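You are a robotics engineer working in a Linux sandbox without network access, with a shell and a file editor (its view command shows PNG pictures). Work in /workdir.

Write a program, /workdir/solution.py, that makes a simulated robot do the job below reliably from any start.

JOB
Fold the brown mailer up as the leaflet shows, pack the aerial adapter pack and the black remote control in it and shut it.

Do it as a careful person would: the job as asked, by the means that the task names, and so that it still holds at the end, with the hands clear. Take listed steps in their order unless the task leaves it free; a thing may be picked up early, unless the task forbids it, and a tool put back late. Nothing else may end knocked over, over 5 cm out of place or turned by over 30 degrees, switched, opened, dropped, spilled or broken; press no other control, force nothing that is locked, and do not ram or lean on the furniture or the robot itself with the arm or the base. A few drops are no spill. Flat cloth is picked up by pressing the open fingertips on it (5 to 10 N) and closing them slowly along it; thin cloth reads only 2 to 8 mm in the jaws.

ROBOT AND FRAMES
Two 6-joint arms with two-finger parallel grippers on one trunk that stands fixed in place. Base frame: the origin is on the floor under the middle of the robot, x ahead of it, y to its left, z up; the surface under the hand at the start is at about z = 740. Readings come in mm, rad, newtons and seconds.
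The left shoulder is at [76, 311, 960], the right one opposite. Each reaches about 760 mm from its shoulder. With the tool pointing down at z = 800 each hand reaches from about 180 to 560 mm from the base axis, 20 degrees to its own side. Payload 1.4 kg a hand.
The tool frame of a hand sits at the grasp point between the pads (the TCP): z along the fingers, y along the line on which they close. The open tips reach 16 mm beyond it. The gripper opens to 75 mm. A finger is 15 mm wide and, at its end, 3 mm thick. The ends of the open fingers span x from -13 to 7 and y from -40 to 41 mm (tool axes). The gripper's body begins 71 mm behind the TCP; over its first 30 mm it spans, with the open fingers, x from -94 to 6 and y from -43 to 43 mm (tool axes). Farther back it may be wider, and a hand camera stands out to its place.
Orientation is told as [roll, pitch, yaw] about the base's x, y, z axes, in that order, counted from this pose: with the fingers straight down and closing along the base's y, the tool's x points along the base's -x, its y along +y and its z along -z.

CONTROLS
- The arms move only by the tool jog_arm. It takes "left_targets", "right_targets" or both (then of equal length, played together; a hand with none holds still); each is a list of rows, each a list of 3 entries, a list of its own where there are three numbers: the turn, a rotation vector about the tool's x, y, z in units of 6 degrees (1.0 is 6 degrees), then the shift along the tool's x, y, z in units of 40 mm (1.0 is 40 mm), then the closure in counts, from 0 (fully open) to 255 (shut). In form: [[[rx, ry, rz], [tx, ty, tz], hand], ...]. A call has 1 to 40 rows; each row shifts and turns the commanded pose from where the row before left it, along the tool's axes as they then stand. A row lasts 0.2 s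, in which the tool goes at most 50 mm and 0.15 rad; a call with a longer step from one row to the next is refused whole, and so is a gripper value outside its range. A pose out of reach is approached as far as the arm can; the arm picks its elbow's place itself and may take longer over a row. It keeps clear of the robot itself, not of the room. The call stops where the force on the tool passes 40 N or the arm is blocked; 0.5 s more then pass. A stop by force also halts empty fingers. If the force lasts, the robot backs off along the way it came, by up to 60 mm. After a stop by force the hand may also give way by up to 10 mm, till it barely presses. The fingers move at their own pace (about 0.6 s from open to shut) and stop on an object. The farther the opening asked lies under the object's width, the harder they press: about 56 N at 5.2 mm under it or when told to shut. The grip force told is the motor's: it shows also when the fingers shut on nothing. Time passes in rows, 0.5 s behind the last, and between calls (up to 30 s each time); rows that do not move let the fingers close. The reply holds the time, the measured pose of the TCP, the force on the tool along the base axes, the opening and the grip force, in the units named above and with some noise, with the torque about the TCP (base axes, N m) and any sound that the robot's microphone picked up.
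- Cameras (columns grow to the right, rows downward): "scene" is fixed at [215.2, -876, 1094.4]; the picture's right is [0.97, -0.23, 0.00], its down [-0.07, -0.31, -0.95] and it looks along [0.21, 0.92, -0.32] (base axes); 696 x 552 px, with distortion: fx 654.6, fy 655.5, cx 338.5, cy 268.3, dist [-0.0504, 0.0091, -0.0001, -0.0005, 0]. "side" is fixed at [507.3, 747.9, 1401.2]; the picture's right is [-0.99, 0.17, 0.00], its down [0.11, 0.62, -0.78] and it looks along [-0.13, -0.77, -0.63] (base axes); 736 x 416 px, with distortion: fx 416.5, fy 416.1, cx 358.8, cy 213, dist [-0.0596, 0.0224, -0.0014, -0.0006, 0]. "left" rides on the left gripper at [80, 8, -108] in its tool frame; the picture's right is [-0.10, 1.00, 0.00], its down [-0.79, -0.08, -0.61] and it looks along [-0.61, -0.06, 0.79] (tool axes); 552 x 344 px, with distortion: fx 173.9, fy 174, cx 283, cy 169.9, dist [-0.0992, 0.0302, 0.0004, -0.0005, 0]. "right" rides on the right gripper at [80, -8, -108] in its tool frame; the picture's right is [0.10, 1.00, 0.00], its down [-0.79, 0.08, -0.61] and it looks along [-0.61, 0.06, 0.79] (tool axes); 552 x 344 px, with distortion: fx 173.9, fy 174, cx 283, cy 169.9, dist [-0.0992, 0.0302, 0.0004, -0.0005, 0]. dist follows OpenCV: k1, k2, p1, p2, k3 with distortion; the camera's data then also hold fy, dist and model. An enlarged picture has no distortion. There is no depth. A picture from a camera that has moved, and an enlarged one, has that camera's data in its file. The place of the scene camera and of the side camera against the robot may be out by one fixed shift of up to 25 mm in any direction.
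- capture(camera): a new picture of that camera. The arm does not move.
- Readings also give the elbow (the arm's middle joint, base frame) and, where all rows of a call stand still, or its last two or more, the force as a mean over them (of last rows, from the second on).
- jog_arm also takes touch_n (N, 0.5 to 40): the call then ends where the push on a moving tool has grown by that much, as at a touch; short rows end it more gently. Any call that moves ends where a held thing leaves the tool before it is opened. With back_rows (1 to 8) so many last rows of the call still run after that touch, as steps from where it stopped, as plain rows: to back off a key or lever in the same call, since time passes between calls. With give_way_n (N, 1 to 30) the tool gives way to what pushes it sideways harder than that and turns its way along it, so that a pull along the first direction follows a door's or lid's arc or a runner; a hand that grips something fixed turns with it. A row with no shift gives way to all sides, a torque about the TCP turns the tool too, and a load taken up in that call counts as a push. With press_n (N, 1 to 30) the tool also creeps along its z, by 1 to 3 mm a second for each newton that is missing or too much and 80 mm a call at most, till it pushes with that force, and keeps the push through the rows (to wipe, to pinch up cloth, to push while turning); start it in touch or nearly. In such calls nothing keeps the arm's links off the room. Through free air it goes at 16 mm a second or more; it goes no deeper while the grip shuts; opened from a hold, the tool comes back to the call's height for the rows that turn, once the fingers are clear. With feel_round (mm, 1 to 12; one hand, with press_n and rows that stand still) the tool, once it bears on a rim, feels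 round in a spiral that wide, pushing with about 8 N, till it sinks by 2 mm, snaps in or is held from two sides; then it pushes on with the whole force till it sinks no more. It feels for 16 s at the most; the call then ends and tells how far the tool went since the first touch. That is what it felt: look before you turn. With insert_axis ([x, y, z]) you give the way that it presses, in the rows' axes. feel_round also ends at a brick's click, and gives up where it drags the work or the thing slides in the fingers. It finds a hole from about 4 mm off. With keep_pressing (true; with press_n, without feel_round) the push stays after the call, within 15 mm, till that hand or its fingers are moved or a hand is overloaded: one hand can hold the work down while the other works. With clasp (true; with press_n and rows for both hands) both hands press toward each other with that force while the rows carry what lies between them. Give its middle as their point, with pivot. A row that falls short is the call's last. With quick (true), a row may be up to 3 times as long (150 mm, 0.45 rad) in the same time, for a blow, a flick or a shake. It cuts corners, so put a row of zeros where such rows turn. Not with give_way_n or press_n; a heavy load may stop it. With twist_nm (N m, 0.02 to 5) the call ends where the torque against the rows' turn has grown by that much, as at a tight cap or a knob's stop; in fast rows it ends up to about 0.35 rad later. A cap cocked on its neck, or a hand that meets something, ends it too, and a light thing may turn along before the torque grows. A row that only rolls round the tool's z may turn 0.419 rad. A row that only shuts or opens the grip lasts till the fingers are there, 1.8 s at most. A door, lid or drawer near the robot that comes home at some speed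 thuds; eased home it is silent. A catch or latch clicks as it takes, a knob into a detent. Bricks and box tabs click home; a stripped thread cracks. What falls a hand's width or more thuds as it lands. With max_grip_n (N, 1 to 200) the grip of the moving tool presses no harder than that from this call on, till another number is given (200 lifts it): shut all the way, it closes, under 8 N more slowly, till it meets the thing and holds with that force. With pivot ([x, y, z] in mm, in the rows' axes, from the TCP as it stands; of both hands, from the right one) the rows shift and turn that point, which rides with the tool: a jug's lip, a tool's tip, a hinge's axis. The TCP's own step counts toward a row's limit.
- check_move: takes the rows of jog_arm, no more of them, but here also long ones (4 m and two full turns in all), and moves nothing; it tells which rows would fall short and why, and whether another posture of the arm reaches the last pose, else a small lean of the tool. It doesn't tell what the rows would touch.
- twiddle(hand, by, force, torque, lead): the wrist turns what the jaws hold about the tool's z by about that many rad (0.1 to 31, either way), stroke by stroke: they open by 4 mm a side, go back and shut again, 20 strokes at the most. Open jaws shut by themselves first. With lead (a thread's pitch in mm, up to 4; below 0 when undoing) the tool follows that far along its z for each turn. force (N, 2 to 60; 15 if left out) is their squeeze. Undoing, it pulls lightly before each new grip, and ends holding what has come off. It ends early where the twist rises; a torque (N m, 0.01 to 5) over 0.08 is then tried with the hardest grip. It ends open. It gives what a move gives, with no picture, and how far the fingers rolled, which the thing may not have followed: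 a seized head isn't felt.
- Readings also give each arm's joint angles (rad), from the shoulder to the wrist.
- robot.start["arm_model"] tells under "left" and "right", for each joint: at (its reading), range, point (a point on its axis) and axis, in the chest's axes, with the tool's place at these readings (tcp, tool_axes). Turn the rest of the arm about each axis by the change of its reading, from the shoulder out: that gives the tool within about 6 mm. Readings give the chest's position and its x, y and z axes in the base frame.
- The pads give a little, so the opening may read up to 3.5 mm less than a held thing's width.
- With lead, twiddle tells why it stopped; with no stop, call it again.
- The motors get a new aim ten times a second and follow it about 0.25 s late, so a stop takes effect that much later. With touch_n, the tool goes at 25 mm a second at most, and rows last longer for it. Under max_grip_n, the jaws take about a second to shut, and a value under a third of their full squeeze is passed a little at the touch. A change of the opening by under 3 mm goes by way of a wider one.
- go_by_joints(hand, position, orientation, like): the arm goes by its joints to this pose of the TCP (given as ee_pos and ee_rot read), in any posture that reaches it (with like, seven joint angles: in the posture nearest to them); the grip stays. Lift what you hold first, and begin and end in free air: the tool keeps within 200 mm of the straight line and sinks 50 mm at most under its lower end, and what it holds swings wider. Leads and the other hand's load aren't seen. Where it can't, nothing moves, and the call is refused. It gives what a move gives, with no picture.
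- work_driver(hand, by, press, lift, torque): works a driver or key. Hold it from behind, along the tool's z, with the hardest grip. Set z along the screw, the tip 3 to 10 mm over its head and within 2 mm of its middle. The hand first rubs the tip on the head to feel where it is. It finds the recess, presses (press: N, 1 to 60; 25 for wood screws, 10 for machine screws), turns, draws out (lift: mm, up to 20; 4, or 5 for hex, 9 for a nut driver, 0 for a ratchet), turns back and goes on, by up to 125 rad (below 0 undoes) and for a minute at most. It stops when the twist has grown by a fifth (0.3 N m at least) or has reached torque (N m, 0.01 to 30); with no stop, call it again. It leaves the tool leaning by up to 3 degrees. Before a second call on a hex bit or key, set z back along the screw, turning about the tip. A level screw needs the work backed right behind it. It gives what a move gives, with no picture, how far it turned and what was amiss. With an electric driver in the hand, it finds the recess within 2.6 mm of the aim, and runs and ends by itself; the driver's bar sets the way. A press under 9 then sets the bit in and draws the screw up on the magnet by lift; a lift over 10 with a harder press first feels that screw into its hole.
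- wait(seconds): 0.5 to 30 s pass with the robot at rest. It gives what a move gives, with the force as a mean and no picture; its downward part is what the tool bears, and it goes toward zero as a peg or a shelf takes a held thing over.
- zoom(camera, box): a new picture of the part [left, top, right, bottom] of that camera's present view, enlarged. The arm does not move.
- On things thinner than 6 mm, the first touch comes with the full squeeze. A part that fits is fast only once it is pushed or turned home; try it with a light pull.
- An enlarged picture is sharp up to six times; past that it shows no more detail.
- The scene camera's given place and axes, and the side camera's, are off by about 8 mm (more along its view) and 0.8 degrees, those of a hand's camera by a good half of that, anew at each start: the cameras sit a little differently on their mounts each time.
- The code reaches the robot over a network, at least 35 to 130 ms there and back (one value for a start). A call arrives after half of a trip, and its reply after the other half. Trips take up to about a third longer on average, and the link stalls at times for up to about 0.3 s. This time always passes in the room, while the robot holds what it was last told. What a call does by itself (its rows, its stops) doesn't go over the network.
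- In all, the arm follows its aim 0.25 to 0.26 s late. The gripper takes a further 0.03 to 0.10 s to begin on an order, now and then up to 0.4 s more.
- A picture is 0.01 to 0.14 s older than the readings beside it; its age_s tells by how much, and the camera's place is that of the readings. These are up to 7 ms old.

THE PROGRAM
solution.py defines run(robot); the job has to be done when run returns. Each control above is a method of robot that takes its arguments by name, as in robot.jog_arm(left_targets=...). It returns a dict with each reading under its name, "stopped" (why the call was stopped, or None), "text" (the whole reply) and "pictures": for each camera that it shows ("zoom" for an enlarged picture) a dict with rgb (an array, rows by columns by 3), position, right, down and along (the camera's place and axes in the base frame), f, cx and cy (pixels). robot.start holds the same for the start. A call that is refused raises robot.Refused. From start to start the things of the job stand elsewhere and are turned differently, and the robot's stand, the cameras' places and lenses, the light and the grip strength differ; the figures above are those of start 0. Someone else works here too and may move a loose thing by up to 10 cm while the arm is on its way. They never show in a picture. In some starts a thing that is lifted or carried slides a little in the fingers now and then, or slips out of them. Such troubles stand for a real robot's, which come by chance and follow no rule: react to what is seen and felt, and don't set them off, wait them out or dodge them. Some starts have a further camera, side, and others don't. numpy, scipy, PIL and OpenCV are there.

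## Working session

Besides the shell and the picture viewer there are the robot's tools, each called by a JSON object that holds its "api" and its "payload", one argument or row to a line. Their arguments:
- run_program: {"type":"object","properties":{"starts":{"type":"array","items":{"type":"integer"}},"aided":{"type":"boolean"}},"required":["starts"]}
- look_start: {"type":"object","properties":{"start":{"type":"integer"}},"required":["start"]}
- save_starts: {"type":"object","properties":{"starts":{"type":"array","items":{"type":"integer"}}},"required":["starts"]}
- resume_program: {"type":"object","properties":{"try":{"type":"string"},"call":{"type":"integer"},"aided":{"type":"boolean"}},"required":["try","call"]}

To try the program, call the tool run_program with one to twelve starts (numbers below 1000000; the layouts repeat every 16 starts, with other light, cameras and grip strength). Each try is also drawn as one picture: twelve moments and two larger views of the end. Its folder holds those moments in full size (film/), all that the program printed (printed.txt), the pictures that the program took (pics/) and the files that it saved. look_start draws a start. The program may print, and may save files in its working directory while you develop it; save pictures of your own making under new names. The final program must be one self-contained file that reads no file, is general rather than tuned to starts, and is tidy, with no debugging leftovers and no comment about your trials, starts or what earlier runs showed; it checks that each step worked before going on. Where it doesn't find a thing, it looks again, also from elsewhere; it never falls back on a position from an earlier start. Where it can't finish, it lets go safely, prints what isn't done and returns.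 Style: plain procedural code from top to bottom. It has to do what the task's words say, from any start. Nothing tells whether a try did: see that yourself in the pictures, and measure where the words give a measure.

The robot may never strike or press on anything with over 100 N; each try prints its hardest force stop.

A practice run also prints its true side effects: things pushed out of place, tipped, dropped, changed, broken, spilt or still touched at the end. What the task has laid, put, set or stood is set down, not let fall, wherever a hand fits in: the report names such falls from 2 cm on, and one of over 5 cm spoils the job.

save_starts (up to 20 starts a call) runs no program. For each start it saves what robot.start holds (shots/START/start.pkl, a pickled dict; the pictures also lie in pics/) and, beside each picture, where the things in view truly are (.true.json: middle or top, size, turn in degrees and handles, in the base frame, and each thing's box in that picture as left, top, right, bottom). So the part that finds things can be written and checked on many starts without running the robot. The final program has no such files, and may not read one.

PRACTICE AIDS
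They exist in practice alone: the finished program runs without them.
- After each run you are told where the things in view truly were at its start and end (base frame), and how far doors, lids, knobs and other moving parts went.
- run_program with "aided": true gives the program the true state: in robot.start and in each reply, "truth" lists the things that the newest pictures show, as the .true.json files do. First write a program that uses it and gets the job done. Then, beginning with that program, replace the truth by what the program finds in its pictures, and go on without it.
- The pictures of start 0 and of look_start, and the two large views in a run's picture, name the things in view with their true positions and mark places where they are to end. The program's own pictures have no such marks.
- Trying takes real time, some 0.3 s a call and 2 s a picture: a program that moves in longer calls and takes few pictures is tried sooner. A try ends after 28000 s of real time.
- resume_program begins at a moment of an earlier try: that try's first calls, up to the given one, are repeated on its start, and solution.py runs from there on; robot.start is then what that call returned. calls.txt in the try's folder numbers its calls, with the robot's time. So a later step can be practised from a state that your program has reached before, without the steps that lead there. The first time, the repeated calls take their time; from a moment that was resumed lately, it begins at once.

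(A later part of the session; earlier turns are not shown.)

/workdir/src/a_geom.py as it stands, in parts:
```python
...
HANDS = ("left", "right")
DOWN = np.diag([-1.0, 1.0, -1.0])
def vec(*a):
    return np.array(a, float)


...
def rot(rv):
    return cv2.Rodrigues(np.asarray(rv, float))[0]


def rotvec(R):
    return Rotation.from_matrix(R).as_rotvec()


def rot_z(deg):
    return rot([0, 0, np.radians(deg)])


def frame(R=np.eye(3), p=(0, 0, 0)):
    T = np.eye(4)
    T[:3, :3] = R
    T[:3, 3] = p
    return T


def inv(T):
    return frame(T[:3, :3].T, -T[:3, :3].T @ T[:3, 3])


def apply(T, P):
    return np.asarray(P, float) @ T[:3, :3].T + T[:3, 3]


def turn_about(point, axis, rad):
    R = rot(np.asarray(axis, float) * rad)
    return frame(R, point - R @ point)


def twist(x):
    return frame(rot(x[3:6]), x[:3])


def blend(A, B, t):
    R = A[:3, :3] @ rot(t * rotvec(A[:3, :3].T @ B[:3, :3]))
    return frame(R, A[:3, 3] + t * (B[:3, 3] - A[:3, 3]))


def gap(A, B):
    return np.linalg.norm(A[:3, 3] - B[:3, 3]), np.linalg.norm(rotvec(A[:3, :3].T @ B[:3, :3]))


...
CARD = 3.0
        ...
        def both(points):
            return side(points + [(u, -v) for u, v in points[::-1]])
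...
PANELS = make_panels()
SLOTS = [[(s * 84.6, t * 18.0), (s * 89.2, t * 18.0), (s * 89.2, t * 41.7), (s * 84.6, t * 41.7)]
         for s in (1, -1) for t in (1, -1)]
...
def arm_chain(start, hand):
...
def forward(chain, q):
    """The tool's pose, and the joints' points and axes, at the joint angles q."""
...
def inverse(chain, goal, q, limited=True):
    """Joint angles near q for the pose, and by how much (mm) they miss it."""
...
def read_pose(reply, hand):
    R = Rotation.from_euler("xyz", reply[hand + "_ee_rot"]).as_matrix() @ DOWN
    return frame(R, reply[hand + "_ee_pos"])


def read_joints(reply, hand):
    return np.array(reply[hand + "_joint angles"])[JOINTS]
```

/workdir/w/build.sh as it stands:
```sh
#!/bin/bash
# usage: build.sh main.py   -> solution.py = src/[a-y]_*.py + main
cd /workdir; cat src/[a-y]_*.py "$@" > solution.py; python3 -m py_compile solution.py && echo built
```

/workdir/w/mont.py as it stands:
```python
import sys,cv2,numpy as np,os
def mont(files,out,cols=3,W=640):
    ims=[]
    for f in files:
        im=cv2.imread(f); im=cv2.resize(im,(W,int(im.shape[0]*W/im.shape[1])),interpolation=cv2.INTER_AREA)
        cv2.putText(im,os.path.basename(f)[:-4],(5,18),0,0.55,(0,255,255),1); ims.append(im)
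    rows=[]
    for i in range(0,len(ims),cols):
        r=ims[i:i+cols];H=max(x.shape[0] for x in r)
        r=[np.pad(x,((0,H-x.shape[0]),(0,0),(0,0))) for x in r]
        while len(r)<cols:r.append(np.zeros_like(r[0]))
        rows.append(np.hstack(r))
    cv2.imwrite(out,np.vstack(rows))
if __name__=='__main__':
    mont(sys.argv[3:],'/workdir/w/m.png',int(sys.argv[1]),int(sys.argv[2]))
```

```bash
cd /workdir; cat > src/c_vision.py <<'E'

# ---------------------------------------------------------------- seeing


def camera_pose(pic):
    R = np.array([pic["right"], pic["down"], pic["along"]], float).T
    return frame(Rotation.from_matrix(R).as_matrix(), pic["position"])


def project(pic, P):
    """Pixels of points given in the camera's own frame; nan for those that it cannot see."""
    z = np.where(P[..., 2] > 15, P[..., 2], np.nan)
    x, y = P[..., 0] / z, P[..., 1] / z
    if "dist" in pic:
        k1, k2, p1, p2, k3 = pic["dist"]
        r2 = x * x + y * y
        g = 1 + r2 * (k1 + r2 * (k2 + r2 * k3))
        x, y = x * g + 2 * p1 * x * y + p2 * (r2 + 2 * x * x), y * g + p1 * (r2 + 2 * y * y) + 2 * p2 * x * y
    return np.stack([pic["cx"] + pic["f"] * x, pic["cy"] + pic.get("fy", pic["f"]) * y], -1)


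def rays(pic, px):
    """Directions, in the camera's frame, of pixels."""
    K = np.array([[pic["f"], 0, pic["cx"]], [0, pic.get("fy", pic["f"]), pic["cy"]], [0, 0, 1.0]])
    stop = (cv2.TERM_CRITERIA_COUNT, 30, 0)
    xy = cv2.undistortPointsIter(np.asarray(px, float).reshape(-1, 1, 2), K,
                                 np.array(pic.get("dist", np.zeros(5)), float), None, None, stop)[:, 0]
    return np.c_[xy, np.ones(len(xy))]


def sample(image, px):
    px = np.nan_to_num(px, nan=-1e4).clip(-1e4, 1e4).astype(np.float32)
    flat = px.reshape(-1, 2)
    pad = np.zeros((-len(flat) % 1000, 2), np.float32)
    grid = np.vstack([flat, pad]).reshape(-1, 1000, 2)
    out = cv2.remap(image, grid, None, cv2.INTER_LINEAR, borderMode=cv2.BORDER_CONSTANT, borderValue=(np.nan,) * 4)
    return out.reshape((-1,) + image.shape[2:])[:len(flat)].reshape(px.shape[:-1] + image.shape[2:])


def outline_points(polygon, spacing):
    """Points along a polygon's sides, with the outward direction at each."""
    P = np.array(polygon, float)
    Q = np.roll(P, -1, 0)
    turn = np.sign(np.sum(P[:, 0] * Q[:, 1] - P[:, 1] * Q[:, 0]))
    points, normals = [], []
    for a, b in zip(P, Q):
        length = np.linalg.norm(b - a)
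        n = int(round(length / spacing))
        for i in range(n):
            points.append(a + (b - a) * (i + 0.5) / n)
            normals.append(turn * vec(b[1] - a[1], a[0] - b[0]) / length)
    return np.array(points).reshape(-1, 2), np.array(normals).reshape(-1, 2)


def in_polygon(polygon, P):
    A = np.array(polygon, float)
    B = np.roll(A, -1, 0)
    x, y = P[..., 0, None], P[..., 1, None]
    dy = np.where(B[:, 1] == A[:, 1], 1e-9, B[:, 1] - A[:, 1])
    crossing = ((A[:, 1] > y) != (B[:, 1] > y)) & (x < A[:, 0] + (y - A[:, 1]) * (B[:, 0] - A[:, 0]) / dy)
    return crossing.sum(-1) % 2 == 1


def on_blank(P):
    return np.any([in_polygon(p[3], P) for p in PANELS.values()], 0)


def blank_edges(spacing=4.0):
    points, normals = [], []
    for _, _, _, polygon in PANELS.values():
        p, n = outline_points(polygon, spacing)
        free = ~on_blank(p + 1.0 * n)
        points.append(p[free])
        normals.append(n[free])
    for slot in SLOTS:
        p, n = outline_points(slot, spacing)
        points.append(p)
        normals.append(-n)
    p, n = np.vstack(points), np.vstack(normals)
    return np.c_[p, np.full(len(p), CARD)], np.c_[n, np.zeros(len(n))]


BLANK_EDGE, BLANK_NORMAL = blank_edges()
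E
cat > w/cal1.py <<'E'
import pickle,sys
for f in ('a_geom','b_motion','c_vision'): exec(open(f'src/{f}.py').read())
np.set_printoptions(precision=2,suppress=True,linewidth=200)
def true_box(truth):
    A=[];B=[]
    ang={}
    for t in truth:
        if t['name']=='brown mailer': c=t['centre'];y=t['yaw']
    return frame(rot_z(y),[c[0],c[1],740])
def gripper_mask(pic,hand):
    rgb=pic['rgb'].astype('f4')
    return None
def fit(pic,C,mask,verbose=False):
    # C: camera in the box frame
    rgb=pic['rgb'].astype('f4')
    F=(rgb[...,0]-rgb[...,2]); 
    F=cv2.GaussianBlur(F,(0,0),0.6); F[mask]=np.nan
    T=np.array([np.cross([0,0,1.],n) for n in BLANK_NORMAL])
    for rng in (24,24,16,12,8,5,3,3,2):
        Ci=inv(C)
        P=apply(Ci,BLANK_EDGE); px=project(pic,P)
        t=project(pic,apply(Ci,BLANK_EDGE+.5*T))-px; o=project(pic,apply(Ci,BLANK_EDGE+.5*BLANK_NORMAL))-px
        n=np.c_[t[:,1],-t[:,0]]; n/=np.linalg.norm(n,axis=1)[:,None]; n*=np.sign((n*o).sum(1))[:,None]
        s=np.arange(-rng-1,rng+1.01,.25)
        prof=sample(F,px[:,None]+s[None,:,None]*n[:,None])
        g=np.nan_to_num(prof[:,:-8]-prof[:,8:],nan=0); sc=s[4:-4]
        k=(g*np.exp(-.5*(sc/rng)**2)).argmax(1); gm=g[np.arange(len(g)),k]
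        ok=(gm>10)&(k>0)&(k<len(sc)-1)
        tgt=px+sc[k][:,None]*n
        def res(x): return ((project(pic,apply(inv(C@twist(x)),BLANK_EDGE[ok]))-tgt[ok])*n[ok]).sum(1)
        r=least_squares(lambda x:np.nan_to_num(res(x)),np.zeros(6),loss='cauchy',f_scale=max(.4,rng/6),x_scale=[1,1,1,.005,.005,.005])
        C=C@twist(r.x)
    e=res(np.zeros(6))
    J=r.jac; cov=np.linalg.inv(J.T@J)
    return C,ok.sum(),np.median(np.abs(e)),np.sqrt(np.diag(cov))[:3]
if __name__=='__main__':
  d,st=pickle.load(open('runs/007_start15/cal.pkl','rb'))
  out=[];ims=[]
  for hand in ('right','left'):
    stack=np.array([x[3]['rgb'] for x in d if x[0]==hand]).astype('f4')
    mask=cv2.dilate((stack.max(0).max(-1)<95).astype('u1'),np.ones((5,5),'u1'))>0
    for i,(h,g,r,pic) in enumerate(d):
        if h!=hand: continue
        B=true_box(r['truth'])
        C0=camera_pose(pic); X=inv(read_pose(r,h))@C0
        C,n,e,sd=fit(pic,inv(B)@C0,mask)
        Tt=B@C@inv(X); Tr=read_pose(r,h)
        print(i,h,n,round(e,2),sd,'dp',Tt[:3,3]-Tr[:3,3],'dr',np.degrees(rotvec(Tt[:3,:3]@Tr[:3,:3].T)),B[:2,3])
        out.append((h,read_joints(r,h),Tr,Tt,X))
        im=pic['rgb'][...,::-1].copy()
        for p in project(pic,apply(inv(C),BLANK_EDGE)):
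            if np.isfinite(p).all() and abs(p).max()<1e4: cv2.circle(im,tuple(np.round(p).astype(int)),0,(0,255,0),-1)
        ims.append(im)
  pickle.dump(out,open('w/cal1.pkl','wb'))
  cv2.imwrite('w/m.png',np.vstack([np.hstack(ims[i*3:i*3+3]) for i in range(3)]))
E
python3 w/cal1.py
```

```text
0 right 432 0.24 [0.57 0.59 0.31] dp [2.03 1.02 1.66] dr [-1.6  -1.85  2.39] [297. -20.]
1 right 309 0.24 [0.46 0.36 0.27] dp [1.74 0.77 1.27] dr [-1.48 -1.75  2.59] [297. -20.]
2 right 215 0.02 [0.63 0.45 0.17] dp [3.31 3.22 1.97] dr [-0.9  -1.73  2.42] [297. -20.]
3 right 298 0.24 [0.31 0.48 0.22] dp [1.58 4.6  3.75] dr [-1.04 -1.57  2.65] [297. -20.]
4 right 393 0.23 [0.26 0.25 0.29] dp [0.59 2.57 2.42] dr [-1.36 -2.43  2.  ] [297. -20.]
5 right 297 0.23 [0.33 0.25 0.14] dp [ 0.51  0.69 -1.64] dr [-1.77 -2.99  1.47] [297. -20.]
6 right 312 0.17 [0.37 0.25 0.15] dp [ 2.12 -0.02  3.1 ] dr [-2.23 -2.48  1.5 ] [297. -20.]
7 right 337 0.24 [0.42 0.43 0.14] dp [ 1.04  0.37 -0.48] dr [-1.76 -2.32  2.57] [297. -20.]
8 right 260 0.24 [0.33 0.35 0.16] dp [-0.5   0.37 -0.4 ] dr [-1.87 -2.09  2.57] [297. -20.]
9 right 260 0.21 [0.33 0.36 0.16] dp [-0.51  0.34 -0.44] dr [-1.89 -2.07  2.56] [297. -20.]
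10 right 281 0.23 [0.34 0.4  0.16] dp [-1.04  0.66  0.09] dr [-2.29 -1.99  2.31] [297. -20.]
11 right 284 0.24 [0.34 0.38 0.16] dp [-0.7   0.34  0.15] dr [-2.29 -1.99  2.3 ] [297. -20.]
12 right 425 0.24 [0.41 0.33 0.13] dp [ 0.32  4.22 -3.7 ] dr [-1.72 -3.11  0.67] [300.  -6.]
13 right 429 0.23 [0.4  0.33 0.13] dp [ 0.42  4.23 -3.89] dr [-1.72 -3.16  0.69] [300.  -6.]
14 left 385 0.23 [0.66 0.7  0.49] dp [13.92 -0.59 -3.45] dr [ 0.18 -0.42  0.62] [299.  -7.]
15 left 316 0.24 [0.41 0.35 0.3 ] dp [14.4   0.04 -3.64] dr [ 0.08 -0.38  0.56] [299.  -7.]
16 left 215 0.21 [0.36 0.34 0.15] dp [  0.44 -10.27  -5.82] dr [-0.56 -0.2   0.64] [299.  -7.]
17 left 243 0.22 [0.33 0.58 0.25] dp [  0.6  -13.81  -4.23] dr [-0.68 -0.37  0.31] [299.  -7.]
18 left 362 0.22 [0.23 0.24 0.16] dp [  1.09 -12.87   3.75] dr [-0.84 -0.12  0.44] [299.  -7.]
19 left 286 0.23 [0.33 0.27 0.12] dp [13.53 -2.42 -2.19] dr [ 0.21 -0.18  0.37] [299.  -7.]
20 left 284 0.2 [0.32 0.29 0.16] dp [12.83  0.47  0.25] dr [ 0.23 -0.15  0.32] [299.  -7.]
21 left 325 0.23 [0.44 0.35 0.16] dp [ 9.57  8.56 -6.12] dr [0.7  0.2  0.32] [299.  -7.]
22 left 148 0.21 [0.51 0.59 0.29] dp [ 3.02 12.17 -5.77] dr [0.61 0.58 0.34] [299.  -7.]
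23 left 142 0.04 [0.52 0.6  0.28] dp [ 2.88 12.25 -5.98] dr [0.59 0.58 0.3 ] [299.  -7.]
24 left 199 0.03 [0.45 0.5  0.23] dp [ 2.81 11.83 -5.85] dr [0.55 0.69 0.22] [299.  -7.]
25 left 185 0.02 [0.5  0.53 0.25] dp [ 2.75 11.65 -5.46] dr [0.57 0.61 0.26] [299.  -7.]
26 left 380 0.02 [0.44 0.29 0.13] dp [  2.99   4.07 -12.25] dr [ 0.38  0.88 -0.38] [301. -15.]
27 left 387 0.21 [0.45 0.3  0.14] dp [  2.86   3.8  -12.16] dr [ 0.31  0.87 -0.4 ] [301. -15.]
```

```bash
cd /workdir; cat > w/cal2.py <<'E'
import pickle,sys
for f in ('a_geom','b_motion','c_vision'): exec(open(f'src/{f}.py').read())
np.set_printoptions(precision=2,suppress=True,linewidth=200)
out=pickle.load(open('w/cal1.pkl','rb'))
d,st=pickle.load(open('runs/007_start15/cal.pkl','rb'))
for hand in HANDS:
    ch=arm_chain(st,hand)
    D=[o for o in out if o[0]==hand][:12]
    print(hand, D[0][4][:3,3])
    for name in ('joint','world','both'):
        def res(x):
            R=[]
            for h,q,Tr,Tt,X in D:
                if name=='world':
                    T=frame(rot(x[3:6])@Tr[:3,:3],Tr[:3,3]+x[:3]*300)
                else:
                    T=forward(ch,q+x[:6])[0]@inv(forward(ch,q)[0])@Tr
                    if name=='both': T=twist(np.r_[x[12:15],0,0,0])@frame(rot([0,0,x[15]]),[300,0,0])@frame(np.eye(3),[-300,0,0])@T
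                T=T@twist(x[6:12])
                R.append(np.r_[T[:3,3]-Tt[:3,3],np.degrees(rotvec(T[:3,:3]@Tt[:3,:3].T))*2])
            return np.r_[np.ravel(R),x[6:9]/10,x[9:12]*57/.6,x[12:15]/(2 if name=='both' else 1),x[15]*57*2]
        r=least_squares(res,np.zeros(16),x_scale='jac')
        e=r.fun[:6*len(D)].reshape(-1,6)
        print(name,np.degrees(r.x[:6]),r.x[6:9],np.degrees(r.x[9:12]),r.x[12:15],np.degrees(r.x[15]),'rms',np.sqrt((e**2).mean(0)))
        if name=='both':print(e)
E
python3 w/cal2.py
```

```text
left [  80.78    7.6  -107.64]
joint [-0.26  0.44 -0.32  0.06 -0.34  0.13] [-12.54  -0.2    2.7 ] [-0.41 -0.6  -0.  ] [0. 0. 0.] 0.0 rms [0.41 0.76 0.51 0.18 0.26 0.3 ]
world [ 0.2   0.06 -0.08 -0.1   0.21  0.21] [-12.54  -0.47   3.5 ] [-0.38 -0.54 -0.16] [0. 0. 0.] 0.0 rms [0.47 0.8  0.78 0.23 0.19 0.34]
both [-0.25  0.48 -0.27 -0.04 -0.34  0.2 ] [-12.5   -0.19   3.03] [-0.41 -0.6  -0.  ] [0.07 0.13 0.76] -0.056606298624291077 rms [0.41 0.75 0.49 0.17 0.27 0.3 ]
[[-0.05  0.29 -0.55  0.05  0.3  -0.45]
 [-0.87 -0.11 -0.5   0.25  0.21 -0.33]
 [ 0.19 -1.8   1.03 -0.24  0.31 -0.5 ]
 [-0.09  1.3   0.27 -0.15  0.61  0.17]
 [-0.23  0.54 -0.36  0.02  0.33  0.11]
 [ 0.19  0.77 -0.46 -0.11  0.14  0.51]
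 [ 0.84 -0.72  0.84 -0.05 -0.1   0.34]
 [-0.26 -0.02 -0.03 -0.25  0.11  0.  ]
 [-0.24 -0.24 -0.04 -0.22  0.2  -0.14]
 [-0.19 -0.34  0.1  -0.18  0.19 -0.08]
 [ 0.33  0.04 -0.11 -0.14 -0.01  0.16]
 [ 0.35  0.27 -0.39 -0.17  0.15  0.08]]
right [  79.98   -8.59 -107.98]
joint [ 1.13 -0.23 -0.09 -0.11  2.13 -1.49] [-1.51  0.59 -0.45] [ 0.01 -0.54  0.  ] [0. 0. 0.] 0.0 rms [1.12 0.95 0.62 0.54 0.52 0.22]
world [ 0.07  0.43 -0.   -1.61 -1.78  1.41] [-1.55 -1.5  -1.01] [ 0.02 -0.46 -0.92] [0. 0. 0.] 0.0 rms [0.76 0.42 1.33 0.33 0.47 0.58]
both [ 0.79  0.1   0.19 -0.54  2.14 -2.53] [-1.52  0.68 -1.41] [-0.08 -0.54  0.  ] [0.36 3.14 2.  ] -0.7242246692407516 rms [0.31 0.71 0.41 0.26 0.25 0.19]
[[-0.1  -0.43 -0.56 -0.09  0.05  0.39]
 [-0.09 -0.41 -0.08 -0.36 -0.18 -0.04]
 [-0.68  1.48  1.    0.37  0.08  0.33]
 [ 0.31 -0.92 -0.19  0.1   0.32 -0.09]
 [ 0.31 -0.76 -0.59  0.17  0.43 -0.3 ]
 [ 0.07 -0.26 -0.47 -0.11  0.42 -0.17]
 [ 0.03  1.36  0.1   0.36 -0.08  0.01]
 [-0.47 -0.25 -0.08  0.22  0.22 -0.03]
 [-0.08 -0.12  0.2   0.1   0.31  0.12]
 [-0.04 -0.05  0.28  0.13  0.26  0.14]
 [ 0.49 -0.37 -0.04  0.34  0.02  0.06]
 [ 0.17 -0.06 -0.07  0.37  0.05  0.14]]
```

```bash
cd /workdir; cat > src/b_motion.py <<'E'

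# ---------------------------------------------------------------- moving
# Poses are true ones unless they are called aims: an aim is what the arm has to be told, and would read.


class Trouble(Exception):
    """A step did not work and the job cannot go on."""


S = {}


def begin(robot):
    S.clear()
    S.update(robot=robot, last=robot.start, aim={}, grip={}, chain={}, error={}, trim={}, q={})
    for hand in HANDS:
        S["chain"][hand] = arm_chain(robot.start, hand)
        S["aim"][hand] = read_pose(robot.start, hand)
        S["q"][hand] = read_joints(robot.start, hand)
        S["grip"][hand] = 0
        S["error"][hand] = np.zeros(16)
        S["trim"][hand] = np.zeros(3)


def stand_error(e):
    return frame(p=e[12:15]) @ turn_about(vec(300, 0, 0), (0, 0, 1), e[15])


def true_pose(hand, q, e):
    """The tool's pose at the joint readings q. The errors e: joints, camera mount, the arm's stand."""
    return stand_error(e) @ forward(S["chain"][hand], q + e[:6])[0]


def where(hand):
    q = read_joints(S["last"], hand)
    T = true_pose(hand, q, S["error"][hand]) @ inv(forward(S["chain"][hand], q)[0]) @ read_pose(S["last"], hand)
    return frame(p=S["trim"][hand]) @ T


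def aimed(hand):
    q = inverse(S["chain"][hand], S["aim"][hand], S["q"][hand], limited=False)[0]
    return frame(p=S["trim"][hand]) @ true_pose(hand, q, S["error"][hand])


def joints_for(hand, T, q):
    e = S["error"][hand]
    goal = inv(frame(p=S["trim"][hand]) @ stand_error(e)) @ T
    q, miss = inverse(S["chain"][hand], goal, q + e[:6], limited=False)
    q = q - e[:6]
    low, high = S["chain"][hand]["range"].T
    return q, miss + 200 * np.abs(q - np.clip(q, low, high)).max()


def aims_for(hand, poses):
    q, out = S["q"][hand], []
    for T in poses:
        q, miss = joints_for(hand, T, q)
        if miss > 3:
            raise Trouble(f"the {hand} hand does not reach {np.round(T[:3, 3])}")
        out.append(forward(S["chain"][hand], q)[0])
    return out


def counts(opening):
    return int(np.clip(round(255 * (1 - opening / 75.0)), 0, 255))


def row_between(A, B, grip):
    D = inv(A) @ B
    return [(rotvec(D[:3, :3]) / np.radians(6)).tolist(), (D[:3, 3] / 40).tolist(), int(grip)]


def send(aims, grips=None, **options):
    """Plays lists of aims (one a row) on one hand or both. Returns why it ended early, or None."""
    n = max(len(a) for a in aims.values())
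    for first in range(0, n, 40):
        rows = {}
        for hand, poses in aims.items():
            rows[hand + "_targets"] = []
            for i in range(first, min(n, first + 40)):
                to = poses[min(i, len(poses) - 1)]
                if grips and hand in grips:
                    S["grip"][hand] = grips[hand][min(i, len(grips[hand]) - 1)]
                rows[hand + "_targets"].append(row_between(S["aim"][hand], to, S["grip"][hand]))
                S["aim"][hand] = to
        reply = S["last"] = S["robot"].jog_arm(**rows, **options)
        why = reply["stopped"]
        for hand in aims:
            S["q"][hand] = read_joints(reply, hand)
            short = [v for k, v in reply.items() if k.startswith(hand + " hand out of reach")]
            if reply["stopped"] or short:
                S["aim"][hand] = read_pose(reply, hand)
                why = why or short[0]
        if why:
            return why
    return None


def steps(A, B, mm=40.0, rad=0.13):
    d, a = gap(A, B)
    n = max(1, int(np.ceil(max(d / mm, a / rad))))
    return [blend(A, B, (i + 1) / n) for i in range(n)]


def follow(hand, poses, mm=30.0, opening=None, **options):
    """Takes one hand through the poses on straight lines, at `mm` a row."""
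    path, at = [], aimed(hand)
    for T in poses:
        path += steps(at, T, mm)
        at = T
    grips = None if opening is None else {hand: [counts(opening)]}
    return send({hand: aims_for(hand, path)}, grips, **options)


def tool(p, yaw=0.0, lean=0.0, toward=0.0):
    """A tool pose: fin toward `yaw`, the fingers leaning by `lean` so that they point toward `toward`."""
    t = np.radians(toward)
    return frame(rot(np.radians(lean) * vec(np.sin(t), -np.cos(t), 0)) @ rot_z(yaw) @ DOWN, p)
E
cat > w/dev.py <<'E'

# ---- dev helpers
import pickle, time, os
np.set_printoptions(precision=1, suppress=True, linewidth=200)
SHORT={'front wall':'front','back wall':'back','lid':'lid','tuck flap':'tuck'}
for a_,b_ in (('right','+'),('left','-')):
    SHORT.update({a_+' front ear':'front ear'+b_,a_+' back ear':'back ear'+b_,a_+' outer wall':'outer'+b_,a_+' wall top':'top'+b_,a_+' inner wall':'inner'+b_,a_+' lid wing':'wing'+b_})
def t_angles(r=None):
    r=r or S['last']
    return {SHORT[t['name'][13:]]:t['now'] for t in r.get('truth',[]) if 'now' in t}
def t_box(r=None):
    r=r or S['last']
    for t in r.get('truth',[]):
        if t['name']=='brown mailer': return frame(rot_z(t['yaw']),[t['centre'][0],t['centre'][1],740]),t
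    return None,None
def log(tag,*hands):
    r=S['last'];B=S.get('box',np.eye(4));o=f"{tag} t={r['time_s']}"
    if r['stopped']:o+=' STOP '+str(r['stopped'])
    for k,v in r.items():
        if 'out of reach' in k or 'sound' in k or 'hear' in k: o+=f' [{k}: {v}]'
    for h in hands:
        w=inv(B)@where(h);a=inv(B)@aimed(h)
        o+=f" {h[0].upper()} tip{apply(w,[0,0,16])} lag{w[:3,3]-a[:3,3]} F{np.array(r[h+'_wrist_force'])@B[:3,:3]} w{r[h+'_width']}"
    b,t=t_box()
    if t: o+=f" box{t['centre']},{t['yaw']},{t.get('tilt')} "+str({k:round(v) for k,v in t_angles().items() if abs(v)>.7})
    print(o,flush=True)
def snap(cam='scene',r=190,c=(0,20,40)):
    p=S['robot'].start['pictures'].get(cam) or S['fixed'][cam]
    x=project(p,apply(inv(camera_pose(p))@S['box'],[c]))[0]
    d=np.linalg.norm(apply(S['box'],c)-p['position']);k=r*p['f']/d
    H,W=p['rgb'].shape[:2]
    b=[int(max(0,x[0]-k)),int(max(0,x[1]-k*H/W)),int(min(W,x[0]+k)),int(min(H,x[1]+k*H/W))]
    return S['robot'].zoom(camera=cam,box=b)['pictures']['zoom']
def cal15():
    d=np.radians
    S['error']['left']=np.r_[d([-0.25,0.48,-0.27,-0.04,-0.34,0.2]),-12.5,-0.19,3.03,d([-0.41,-0.6,0]),0.07,0.13,0.76,d(-.057)]
    S['error']['right']=np.r_[d([0.79,0.1,0.19,-0.54,2.14,-2.53]),-1.52,0.68,-1.41,d([-0.08,-0.54,0]),0.36,3.14,2.,d(-.724)]
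    S['box']=frame(rot_z(-88),[297,-20,740])
def tipat(p,yaw=0,lean=0,toward=0,pt=(0,0,16)):
    T=tool([0,0,0],yaw,lean,toward); T[:3,3]=np.array(p,float)-T[:3,:3]@np.array(pt,float)
    return S['box']@T
E
cat > w/e2.py <<'E'
def run(robot):
    begin(robot);cal15()
    send({'left':steps(S['aim']['left'],tool([300,150,900],-60)),'right':steps(S['aim']['right'],tool([300,-220,900],45))},{'left':[255],'right':[255]})
    robot.capture(camera='right')
    # left holds the back wall down
    follow('left',[tipat((-20,80,25),0)]);log('above','left')
    for z in (8,6,4,2,0,-2,-4,-7):
        follow('left',[tipat((-20,80,z),0)]);log(f'L{z}','left')
    # right: fin toward box +v, closing axis along u, leaning to point at -u
    o=(90,30,180)
    follow('right',[tipat((155,82,25),*o)]);log('above','right')
    for z in (8,5,3,1,-1):
        follow('right',[tipat((155,82,z),*o)]);log(f'R{z}','right')
    for u in (150,147,145,143,141,139):
        follow('right',[tipat((u,82,0),*o)]);log(f'u{u}','right')
    snap(r=100,c=(110,80,30))
    for a in (5,10,20,30,45,60,75,90):
        t=np.radians(a)
        follow('right',[tipat((90+49*np.cos(t)+(2*np.sin(t)),82,49*np.sin(t)*(1-a/400)),*o)],mm=4);log(f'a{a}','right')
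        if a in(20,90):snap(r=100,c=(110,80,30))
    follow('right',[tipat((150,82,50),*o)],mm=10);log('rel','right')
    S['last']=robot.wait(seconds=2);log('wait')
    snap(r=100,c=(110,80,30))
    follow('left',[tipat((-20,80,25),0)]);log('Lup','left')
E
w/build.sh w/dev.py w/e2.py
```

```text
built
```

{"api": "run_program", "payload": {
  "starts": [15],
  "aided": true
}}

```text
start 15: the program ran to its end; ended at 36 s after 38 calls; force stops 0; side effects: none; picture: runs/008_start15/film.png
truly, at the start (base frame, mm): brown mailer middle [297.0, -20.0, 741.0], turned -88.0 degrees; aerial adapter pack middle [283.0, -416.0, 750.0], turned 65.0 degrees; brown mailer inside top [301.0, -20.0, 743.0], turned -88.0 degrees; black remote control middle [354.0, 287.0, 749.0], turned -84.0 degrees; brown mailer right inner wall middle [306.0, -214.0, 741.0], turned to 0.0 degrees (shut 90.0, open 0.0); brown mailer right wall top middle [304.0, -179.0, 741.0], turned to 0.0 degrees (shut 90.0, open 0.0); brown mailer right outer wall middle [303.0, -145.0, 741.0], turned to -0.0 degrees (shut 90.0, open 0.0); brown mailer left outer wall middle [292.0, 105.0, 741.0], turned to -0.0 degrees (shut 90.0, open 0.0); brown mailer left wall top middle [290.0, 140.0, 741.0], turned to 0.0 degrees (shut 90.0, open 0.0); brown mailer right back ear middle [389.0, -131.0, 741.0], turned to 0.0 degrees (shut 90.0, open 0.0); brown mailer left back ear middle [379.0, 99.0, 741.0], turned to 0.0 degrees (shut 90.0, open 0.0); brown mailer left inner wall middle [289.0, 174.0, 741.0], turned to 0.0 degrees (shut 90.0, open 0.0); brown mailer right front ear middle [216.0, -138.0, 741.0], turned to -0.0 degrees (shut 90.0, open 0.0); brown mailer left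 front ear middle [206.0, 91.0, 741.0], turned to -0.0 degrees (shut 90.0, open 0.0); brown mailer back wall middle [385.0, -16.0, 741.0], turned to -0.0 degrees (shut 90.0, open 0.0); brown mailer left lid wing middle [467.0, 93.0, 741.0], turned to 0.0 degrees (shut 90.0, open 0.0)
truly, at the end (base frame, mm): brown mailer middle [297.0, -20.0, 742.0], turned -88.0 degrees; aerial adapter pack middle [283.0, -416.0, 750.0], turned 65.0 degrees; brown mailer inside top [301.0, -20.0, 743.0], turned -88.0 degrees; black remote control middle [354.0, 287.0, 749.0], turned -84.0 degrees; brown mailer back wall middle [385.0, -16.0, 741.0], turned to -0.0 degrees (shut 90.0, open 0.0); brown mailer right back ear middle [389.0, -131.0, 742.0], turned to 0.0 degrees (shut 90.0, open 0.0); brown mailer left back ear middle [379.0, 99.0, 742.0], turned to 0.0 degrees (shut 90.0, open 0.0); brown mailer right wall top middle [304.0, -179.0, 742.0], turned to -0.0 degrees (shut 90.0, open 0.0); brown mailer lid middle [471.0, -12.0, 742.0], turned to 0.0 degrees (shut 90.0, open 0.0); brown mailer right outer wall middle [303.0, -145.0, 742.0], turned to 0.0 degrees (shut 90.0, open 0.0); brown mailer right inner wall middle [306.0, -214.0, 742.0], turned to -0.0 degrees (shut 90.0, open 0.0); brown mailer right lid wing middle [476.0, -117.0, 742.0], turned to 0.0 degrees (shut 90.0, open 0.0); brown mailer left lid wing middle [467.0, 93.0, 742.0], turned to 0.0 degrees (shut 90.0, open 0.0); brown mailer left outer wall middle [292.0, 105.0, 742.0], turned to 0.0 degrees (shut 90.0, open 0.0); brown mailer left wall top middle [290.0, 140.0, 742.0], turned to -0.0 degrees (shut 90.0, open 0.0); brown mailer front wall middle [210.0, -24.0, 742.0], turned to -0.0 degrees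 (shut 90.0, open 0.0)
truly, parts that move: brown mailer right inner wall turns from 90 (shut) to 0 (open) degrees: 0 at the start, 0 to 0 on the way, -0 at the end; brown mailer right wall top turns from 90 (shut) to 0 (open) degrees: 0 at the start, 0 to 0 on the way, -0 at the end; brown mailer right outer wall turns from 90 (shut) to 0 (open) degrees: -0 at the start, -0 to -0 on the way, 0 at the end; brown mailer left outer wall turns from 90 (shut) to 0 (open) degrees: -0 at the start, -0 to -0 on the way, 0 at the end; brown mailer left wall top turns from 90 (shut) to 0 (open) degrees: 0 at the start, 0 to 0 on the way, -0 at the end; brown mailer right back ear turns from 90 (shut) to 0 (open) degrees: 0 at the start, 0 to 0 on the way, 0 at the end; brown mailer left back ear turns from 90 (shut) to 0 (open) degrees: 0 at the start, 0 to 0 on the way, 0 at the end; brown mailer left inner wall turns from 90 (shut) to 0 (open) degrees: 0 at the start, 0 to 0 on the way, 0 at the end
 F[ 0.4 -2.3  0.9] w0.0 box[297.0, -20.0, 741.0],-88.0,0 {}
R8 t=13.7 R tip[153.3  82.4   6.9] lag[-1.7  0.3 -1.1] F[-0.3 -1.5  0.4] w0.0 box[297.0, -20.0, 741.0],-88.0,0 {}
R5 t=14.5 R tip[154.1  81.9   3.7] lag[-1.  -0.2 -1.3] F[-0.6 -0.1  0.7] w0.0 box[297.0, -20.0, 741.0],-88.0,0 {}
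R3 t=15.2 R tip[154.4  82.3   3.1] lag[-0.7  0.2  0.2] F[-0.6 -0.4  0.4] w0.0 box[297.0, -20.0, 741.0],-88.0,0 {}
R1 t=16.0 R tip[154.6  81.7   1.3] lag[-0.5 -0.3  0.3] F[-0.2  0.2  1.7] w0.0 box[297.0, -20.0, 741.0],-88.0,0 {}
R-1 t=16.8 R tip[154.7  81.7   0.3] lag[-0.4 -0.3  1.3] F[-0.2  0.3  2.8] w0.0 box[297.0, -20.0, 741.0],-88.0,0 {}
u150 t=17.6 R tip[152.1  81.9   0.6] lag[ 2.1 -0.1  0.7] F[-0.3 -0.7  0.5] w0.0 box[297.0, -20.0, 741.0],-88.0,0 {}
u147 t=18.4 R tip[150.6  83.    0.3] lag[3.5 1.  0.4] F[ 2.4 -0.6  1.4] w0.0 box[297.0, -20.0, 741.0],-88.0,0 {}
u145 t=19.1 R tip[147.2  83.2   0.5] lag[2.1 1.1 0.6] F[-0.5 -0.4 -0.2] w0.0 box[297.0, -20.0, 741.0],-88.0,0 {}
u143 t=20.1 R tip[146.5  83.3   0.4] lag[3.4 1.2 0.5] F[0.7 0.5 2. ] w0.0 box[297.0, -20.0, 741.0],-88.0,0 {}
u141 t=20.9 R tip[143.3  83.8   0.8] lag[2.2 1.7 0.8] F[-0.2  0.4 -0.1] w0.0 box[297.0, -20.0, 741.0],-88.0,0 {}
u139 t=21.7 R tip[141.9  83.8   0.6] lag[2.7 1.7 0.7] F[1.4 1.4 1.3] w0.0 box[297.0, -20.0, 741.0],-88.0,0 {}
a5 t=22.7 R tip[142.3  82.7   1.9] lag[ 3.2  0.6 -2.2] F[ 0.1  0.2 -0.4] w0.0 box[297.0, -20.0, 741.0],-88.0,0 {}
a10 t=23.7 R tip[141.2  82.2   6.3] lag[ 2.5  0.1 -1.9] F[-0.2  1.9 -1.6] w0.0 box[297.0, -20.0, 741.0],-88.0,0 {}
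a20 t=24.7 R tip[139.4  82.2  13.3] lag[ 2.5  0.1 -2.6] F[ 0.6  2.6 -1. ] w0.0 box[297.0, -20.0, 741.0],-88.0,0 {}
a30 t=25.8 R tip[135.5  81.7  19.6] lag[ 1.9 -0.4 -3. ] F[-0.3  0.3 -0.1] w0.0 box[297.0, -20.0, 741.0],-88.0,0 {}
a45 t=26.9 R tip[127.2  80.3  28.7] lag[ 1.  -1.8 -2. ] F[ 0.4  0.6 -1. ] w0.0 box[297.0, -20.0, 741.0],-88.0,0 {}
a60 t=28.1 R tip[116.7  79.1  32.3] lag[ 0.5 -2.8 -3.7] F[-0.1 -0.2 -0.2] w0.0 box[297.0, -20.0, 741.0],-88.0,0 {}
a75 t=29.3 R tip[104.4  78.9  35.8] lag[-0.2 -3.  -2.6] F[-0.6  0.3  0.1] w0.0 box[297.0, -20.0, 741.0],-88.0,0 {}
a90 t=30.7 R tip[91.2 80.6 36.6] lag[-0.8 -1.3 -1.4] F[ 0.6 -1.3  0.6] w0.0 box[297.0, -20.0, 741.0],-88.0,0 {}
rel t=32.6 R tip[150.2  80.3  47.1] lag[-0.  -1.6 -2.8] F[-0.6  0.1 -0.6] w0.0 box[297.0, -20.0, 741.0],-88.0,0 {}
wait t=35.1 box[297.0, -20.0, 741.0],-88.0,0 {}
Lup t=36.2 L tip[-23.4  79.1  20.2] lag[-3.2 -0.8 -4.8] F[-0.1  0.5 -0.8] w0.1 box[297.0, -20.0, 742.0],-88.0,0 {}
```

```bash
cd /workdir; cd runs/008*/; head -24 printed.txt; python3 /workdir/w/mont.py 2 600 pics/*zoom.png
```

```text
above t=4.5 L tip[-19.1  84.2  26.5] lag[0.9 4.2 1.5] F[-3.1 -2.9  0. ] w0.1 box[297.0, -20.0, 741.0],-88.0,0 {}
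L8 t=5.3 L tip[-19.6  83.4   9.5] lag[0.4 3.4 1.5] F[ 0.3  0.7 -0.5] w0.1 box[297.0, -20.0, 741.0],-88.0,0 {}
L6 t=6.0 L tip[-19.2  83.6   8.8] lag[0.7 3.5 2.8] F[0.  0.5 0.8] w0.1 box[297.0, -20.0, 741.0],-88.0,0 {}
L4 t=6.8 L tip[-19.2  83.2   6.9] lag[0.7 3.1 2.9] F[-0.3 -0.2  0.1] w0.1 box[297.0, -20.0, 741.0],-88.0,0 {}
L2 t=7.6 L tip[-19.4  83.    4.9] lag[0.5 2.9 2.9] F[-0.6  0.7  0.6] w0.1 box[297.0, -20.0, 741.0],-88.0,0 {}
L0 t=8.4 L tip[-19.5  82.6   3.2] lag[0.4 2.5 3.2] F[-0.1 -0.3  1.6] w0.1 box[297.0, -20.0, 741.0],-88.0,0 {}
L-2 t=9.2 L tip[-19.4  82.6   3.1] lag[0.5 2.5 5.1] F[-0.9 -1.   1.8] w0.1 box[297.0, -20.0, 741.0],-88.0,0 {}
L-4 t=9.9 L tip[-19.2  82.5   3.1] lag[0.7 2.4 7.1] F[0.1 0.5 2.8] w0.1 box[297.0, -20.0, 741.0],-88.0,0 {}
L-7 t=10.7 L tip[-19.4  82.6   2.8] lag[0.5 2.5 9.8] F[0.  0.1 4.8] w0.1 box[297.0, -20.0, 741.0],-88.0,0 {}
above t=12.9 R tip[152.1  80.4  24.7] lag[-3.  -1.6 -0.2] F[ 0.4 -2.3  0.9] w0.0 box[297.0, -20.0, 741.0],-88.0,0 {}
R8 t=13.7 R tip[153.3  82.4   6.9] lag[-1.7  0.3 -1.1] F[-0.3 -1.5  0.4] w0.0 box[297.0, -20.0, 741.0],-88.0,0 {}
R5 t=14.5 R tip[154.1  81.9   3.7] lag[-1.  -0.2 -1.3] F[-0.6 -0.1  0.7] w0.0 box[297.0, -20.0, 741.0],-88.0,0 {}
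R3 t=15.2 R tip[154.4  82.3   3.1] lag[-0.7  0.2  0.2] F[-0.6 -0.4  0.4] w0.0 box[297.0, -20.0, 741.0],-88.0,0 {}
R1 t=16.0 R tip[154.6  81.7   1.3] lag[-0.5 -0.3  0.3] F[-0.2  0.2  1.7] w0.0 box[297.0, -20.0, 741.0],-88.0,0 {}
R-1 t=16.8 R tip[154.7  81.7   0.3] lag[-0.4 -0.3  1.3] F[-0.2  0.3  2.8] w0.0 box[297.0, -20.0, 741.0],-88.0,0 {}
u150 t=17.6 R tip[152.1  81.9   0.6] lag[ 2.1 -0.1  0.7] F[-0.3 -0.7  0.5] w0.0 box[297.0, -20.0, 741.0],-88.0,0 {}
u147 t=18.4 R tip[150.6  83.    0.3] lag[3.5 1.  0.4] F[ 2.4 -0.6  1.4] w0.0 box[297.0, -20.0, 741.0],-88.0,0 {}
u145 t=19.1 R tip[147.2  83.2   0.5] lag[2.1 1.1 0.6] F[-0.5 -0.4 -0.2] w0.0 box[297.0, -20.0, 741.0],-88.0,0 {}
u143 t=20.1 R tip[146.5  83.3   0.4] lag[3.4 1.2 0.5] F[0.7 0.5 2. ] w0.0 box[297.0, -20.0, 741.0],-88.0,0 {}
u141 t=20.9 R tip[143.3  83.8   0.8] lag[2.2 1.7 0.8] F[-0.2  0.4 -0.1] w0.0 box[297.0, -20.0, 741.0],-88.0,0 {}
u139 t=21.7 R tip[141.9  83.8   0.6] lag[2.7 1.7 0.7] F[1.4 1.4 1.3] w0.0 box[297.0, -20.0, 741.0],-88.0,0 {}
a5 t=22.7 R tip[142.3  82.7   1.9] lag[ 3.2  0.6 -2.2] F[ 0.1  0.2 -0.4] w0.0 box[297.0, -20.0, 741.0],-88.0,0 {}
a10 t=23.7 R tip[141.2  82.2   6.3] lag[ 2.5  0.1 -1.9] F[-0.2  1.9 -1.6] w0.0 box[297.0, -20.0, 741.0],-88.0,0 {}
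a20 t=24.7 R tip[139.4  82.2  13.3] lag[ 2.5  0.1 -2.6] F[ 0.6  2.6 -1. ] w0.0 box[297.0, -20.0, 741.0],-88.0,0 {}
```

View /workdir/w/m.png

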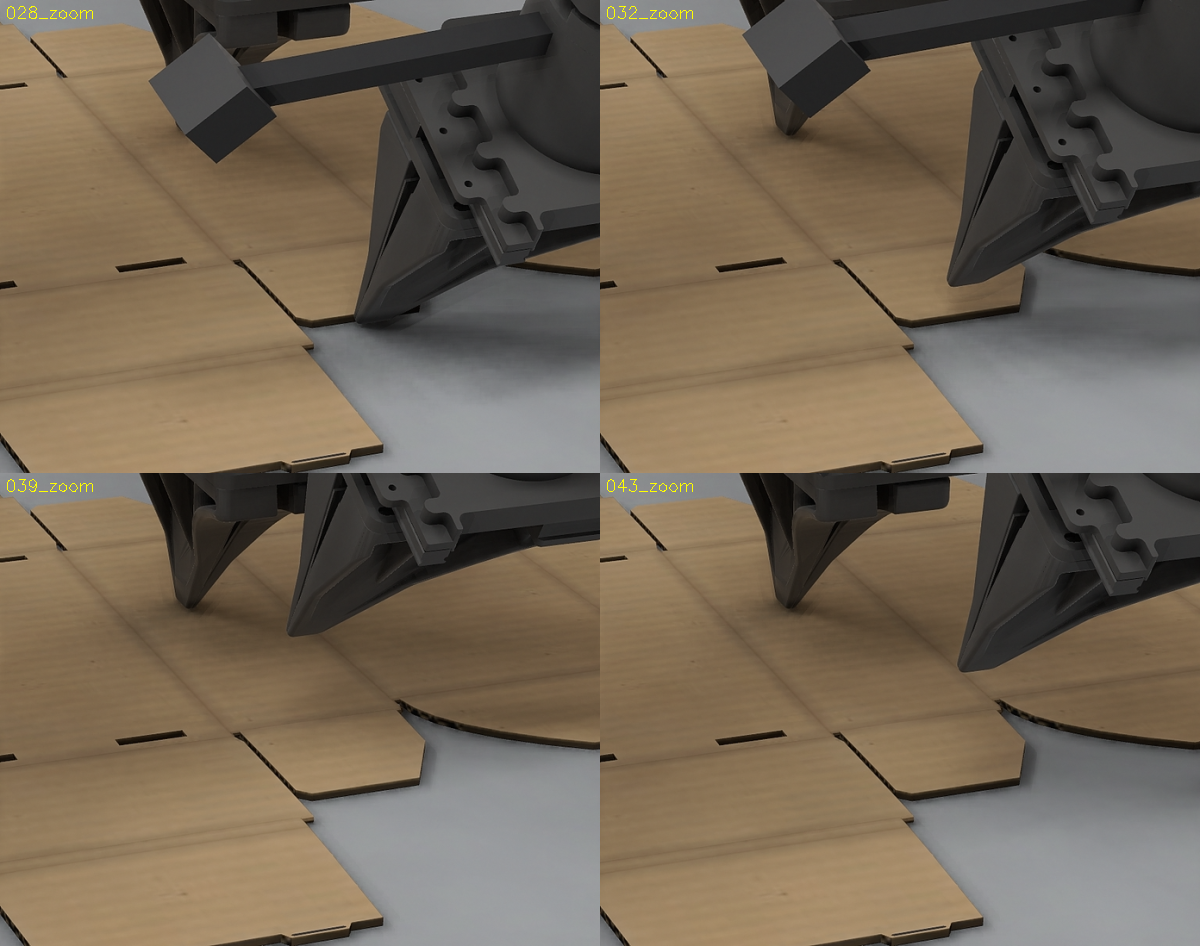

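```bash
cd /workdir; cat > w/e2.py <<'E'
def run(robot):
    begin(robot);cal15()
    send({'left':steps(S['aim']['left'],tool([300,150,900],-60)),'right':steps(S['aim']['right'],tool([300,-220,900],45))},{'left':[255],'right':[255]})
    robot.capture(camera='right')
    follow('left',[tipat((-60,80,25),0),tipat((-60,80,-20),0)],mm=15);log(f'L','left')
    o=(90,30,180)
    follow('right',[tipat((152,82,25),*o),tipat((152,82,-2),*o)],mm=15);log('dn','right')
    for u in (140,136,132):
        follow('right',[tipat((u,82,-1),*o)]);log(f'u{u}','right','left')
    for a in (5,10,15,20,30,45,60,75,90):
        t=np.radians(a)
        follow('right',[tipat((90+42*np.cos(t)+(2*np.sin(t)),82,50*np.sin(t)*(1-a/400)),*o)],mm=4);log(f'a{a}','right')
        if a in(20,90):snap(r=100,c=(110,80,30))
    follow('right',[tipat((150,82,40),*o)],mm=10);log('rel','right')
    S['last']=robot.wait(seconds=2);log('wait')
    snap(r=100,c=(110,80,30))
    follow('left',[tipat((-60,80,25),0)]);log('Lup','left')
E
w/build.sh w/dev.py w/e2.py; cat > w/out.sh <<'E'
#!/bin/bash
# usage: out.sh [cols] [W] [glob]: montage of the newest run
d=$(ls -d /workdir/runs/* | tail -1); cd $d; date; echo $d
python3 /workdir/w/mont.py ${1:-3} ${2:-500} $(ls pics/${3:-*zoom.png})
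E
chmod +x w/out.sh
```

```text
built
```

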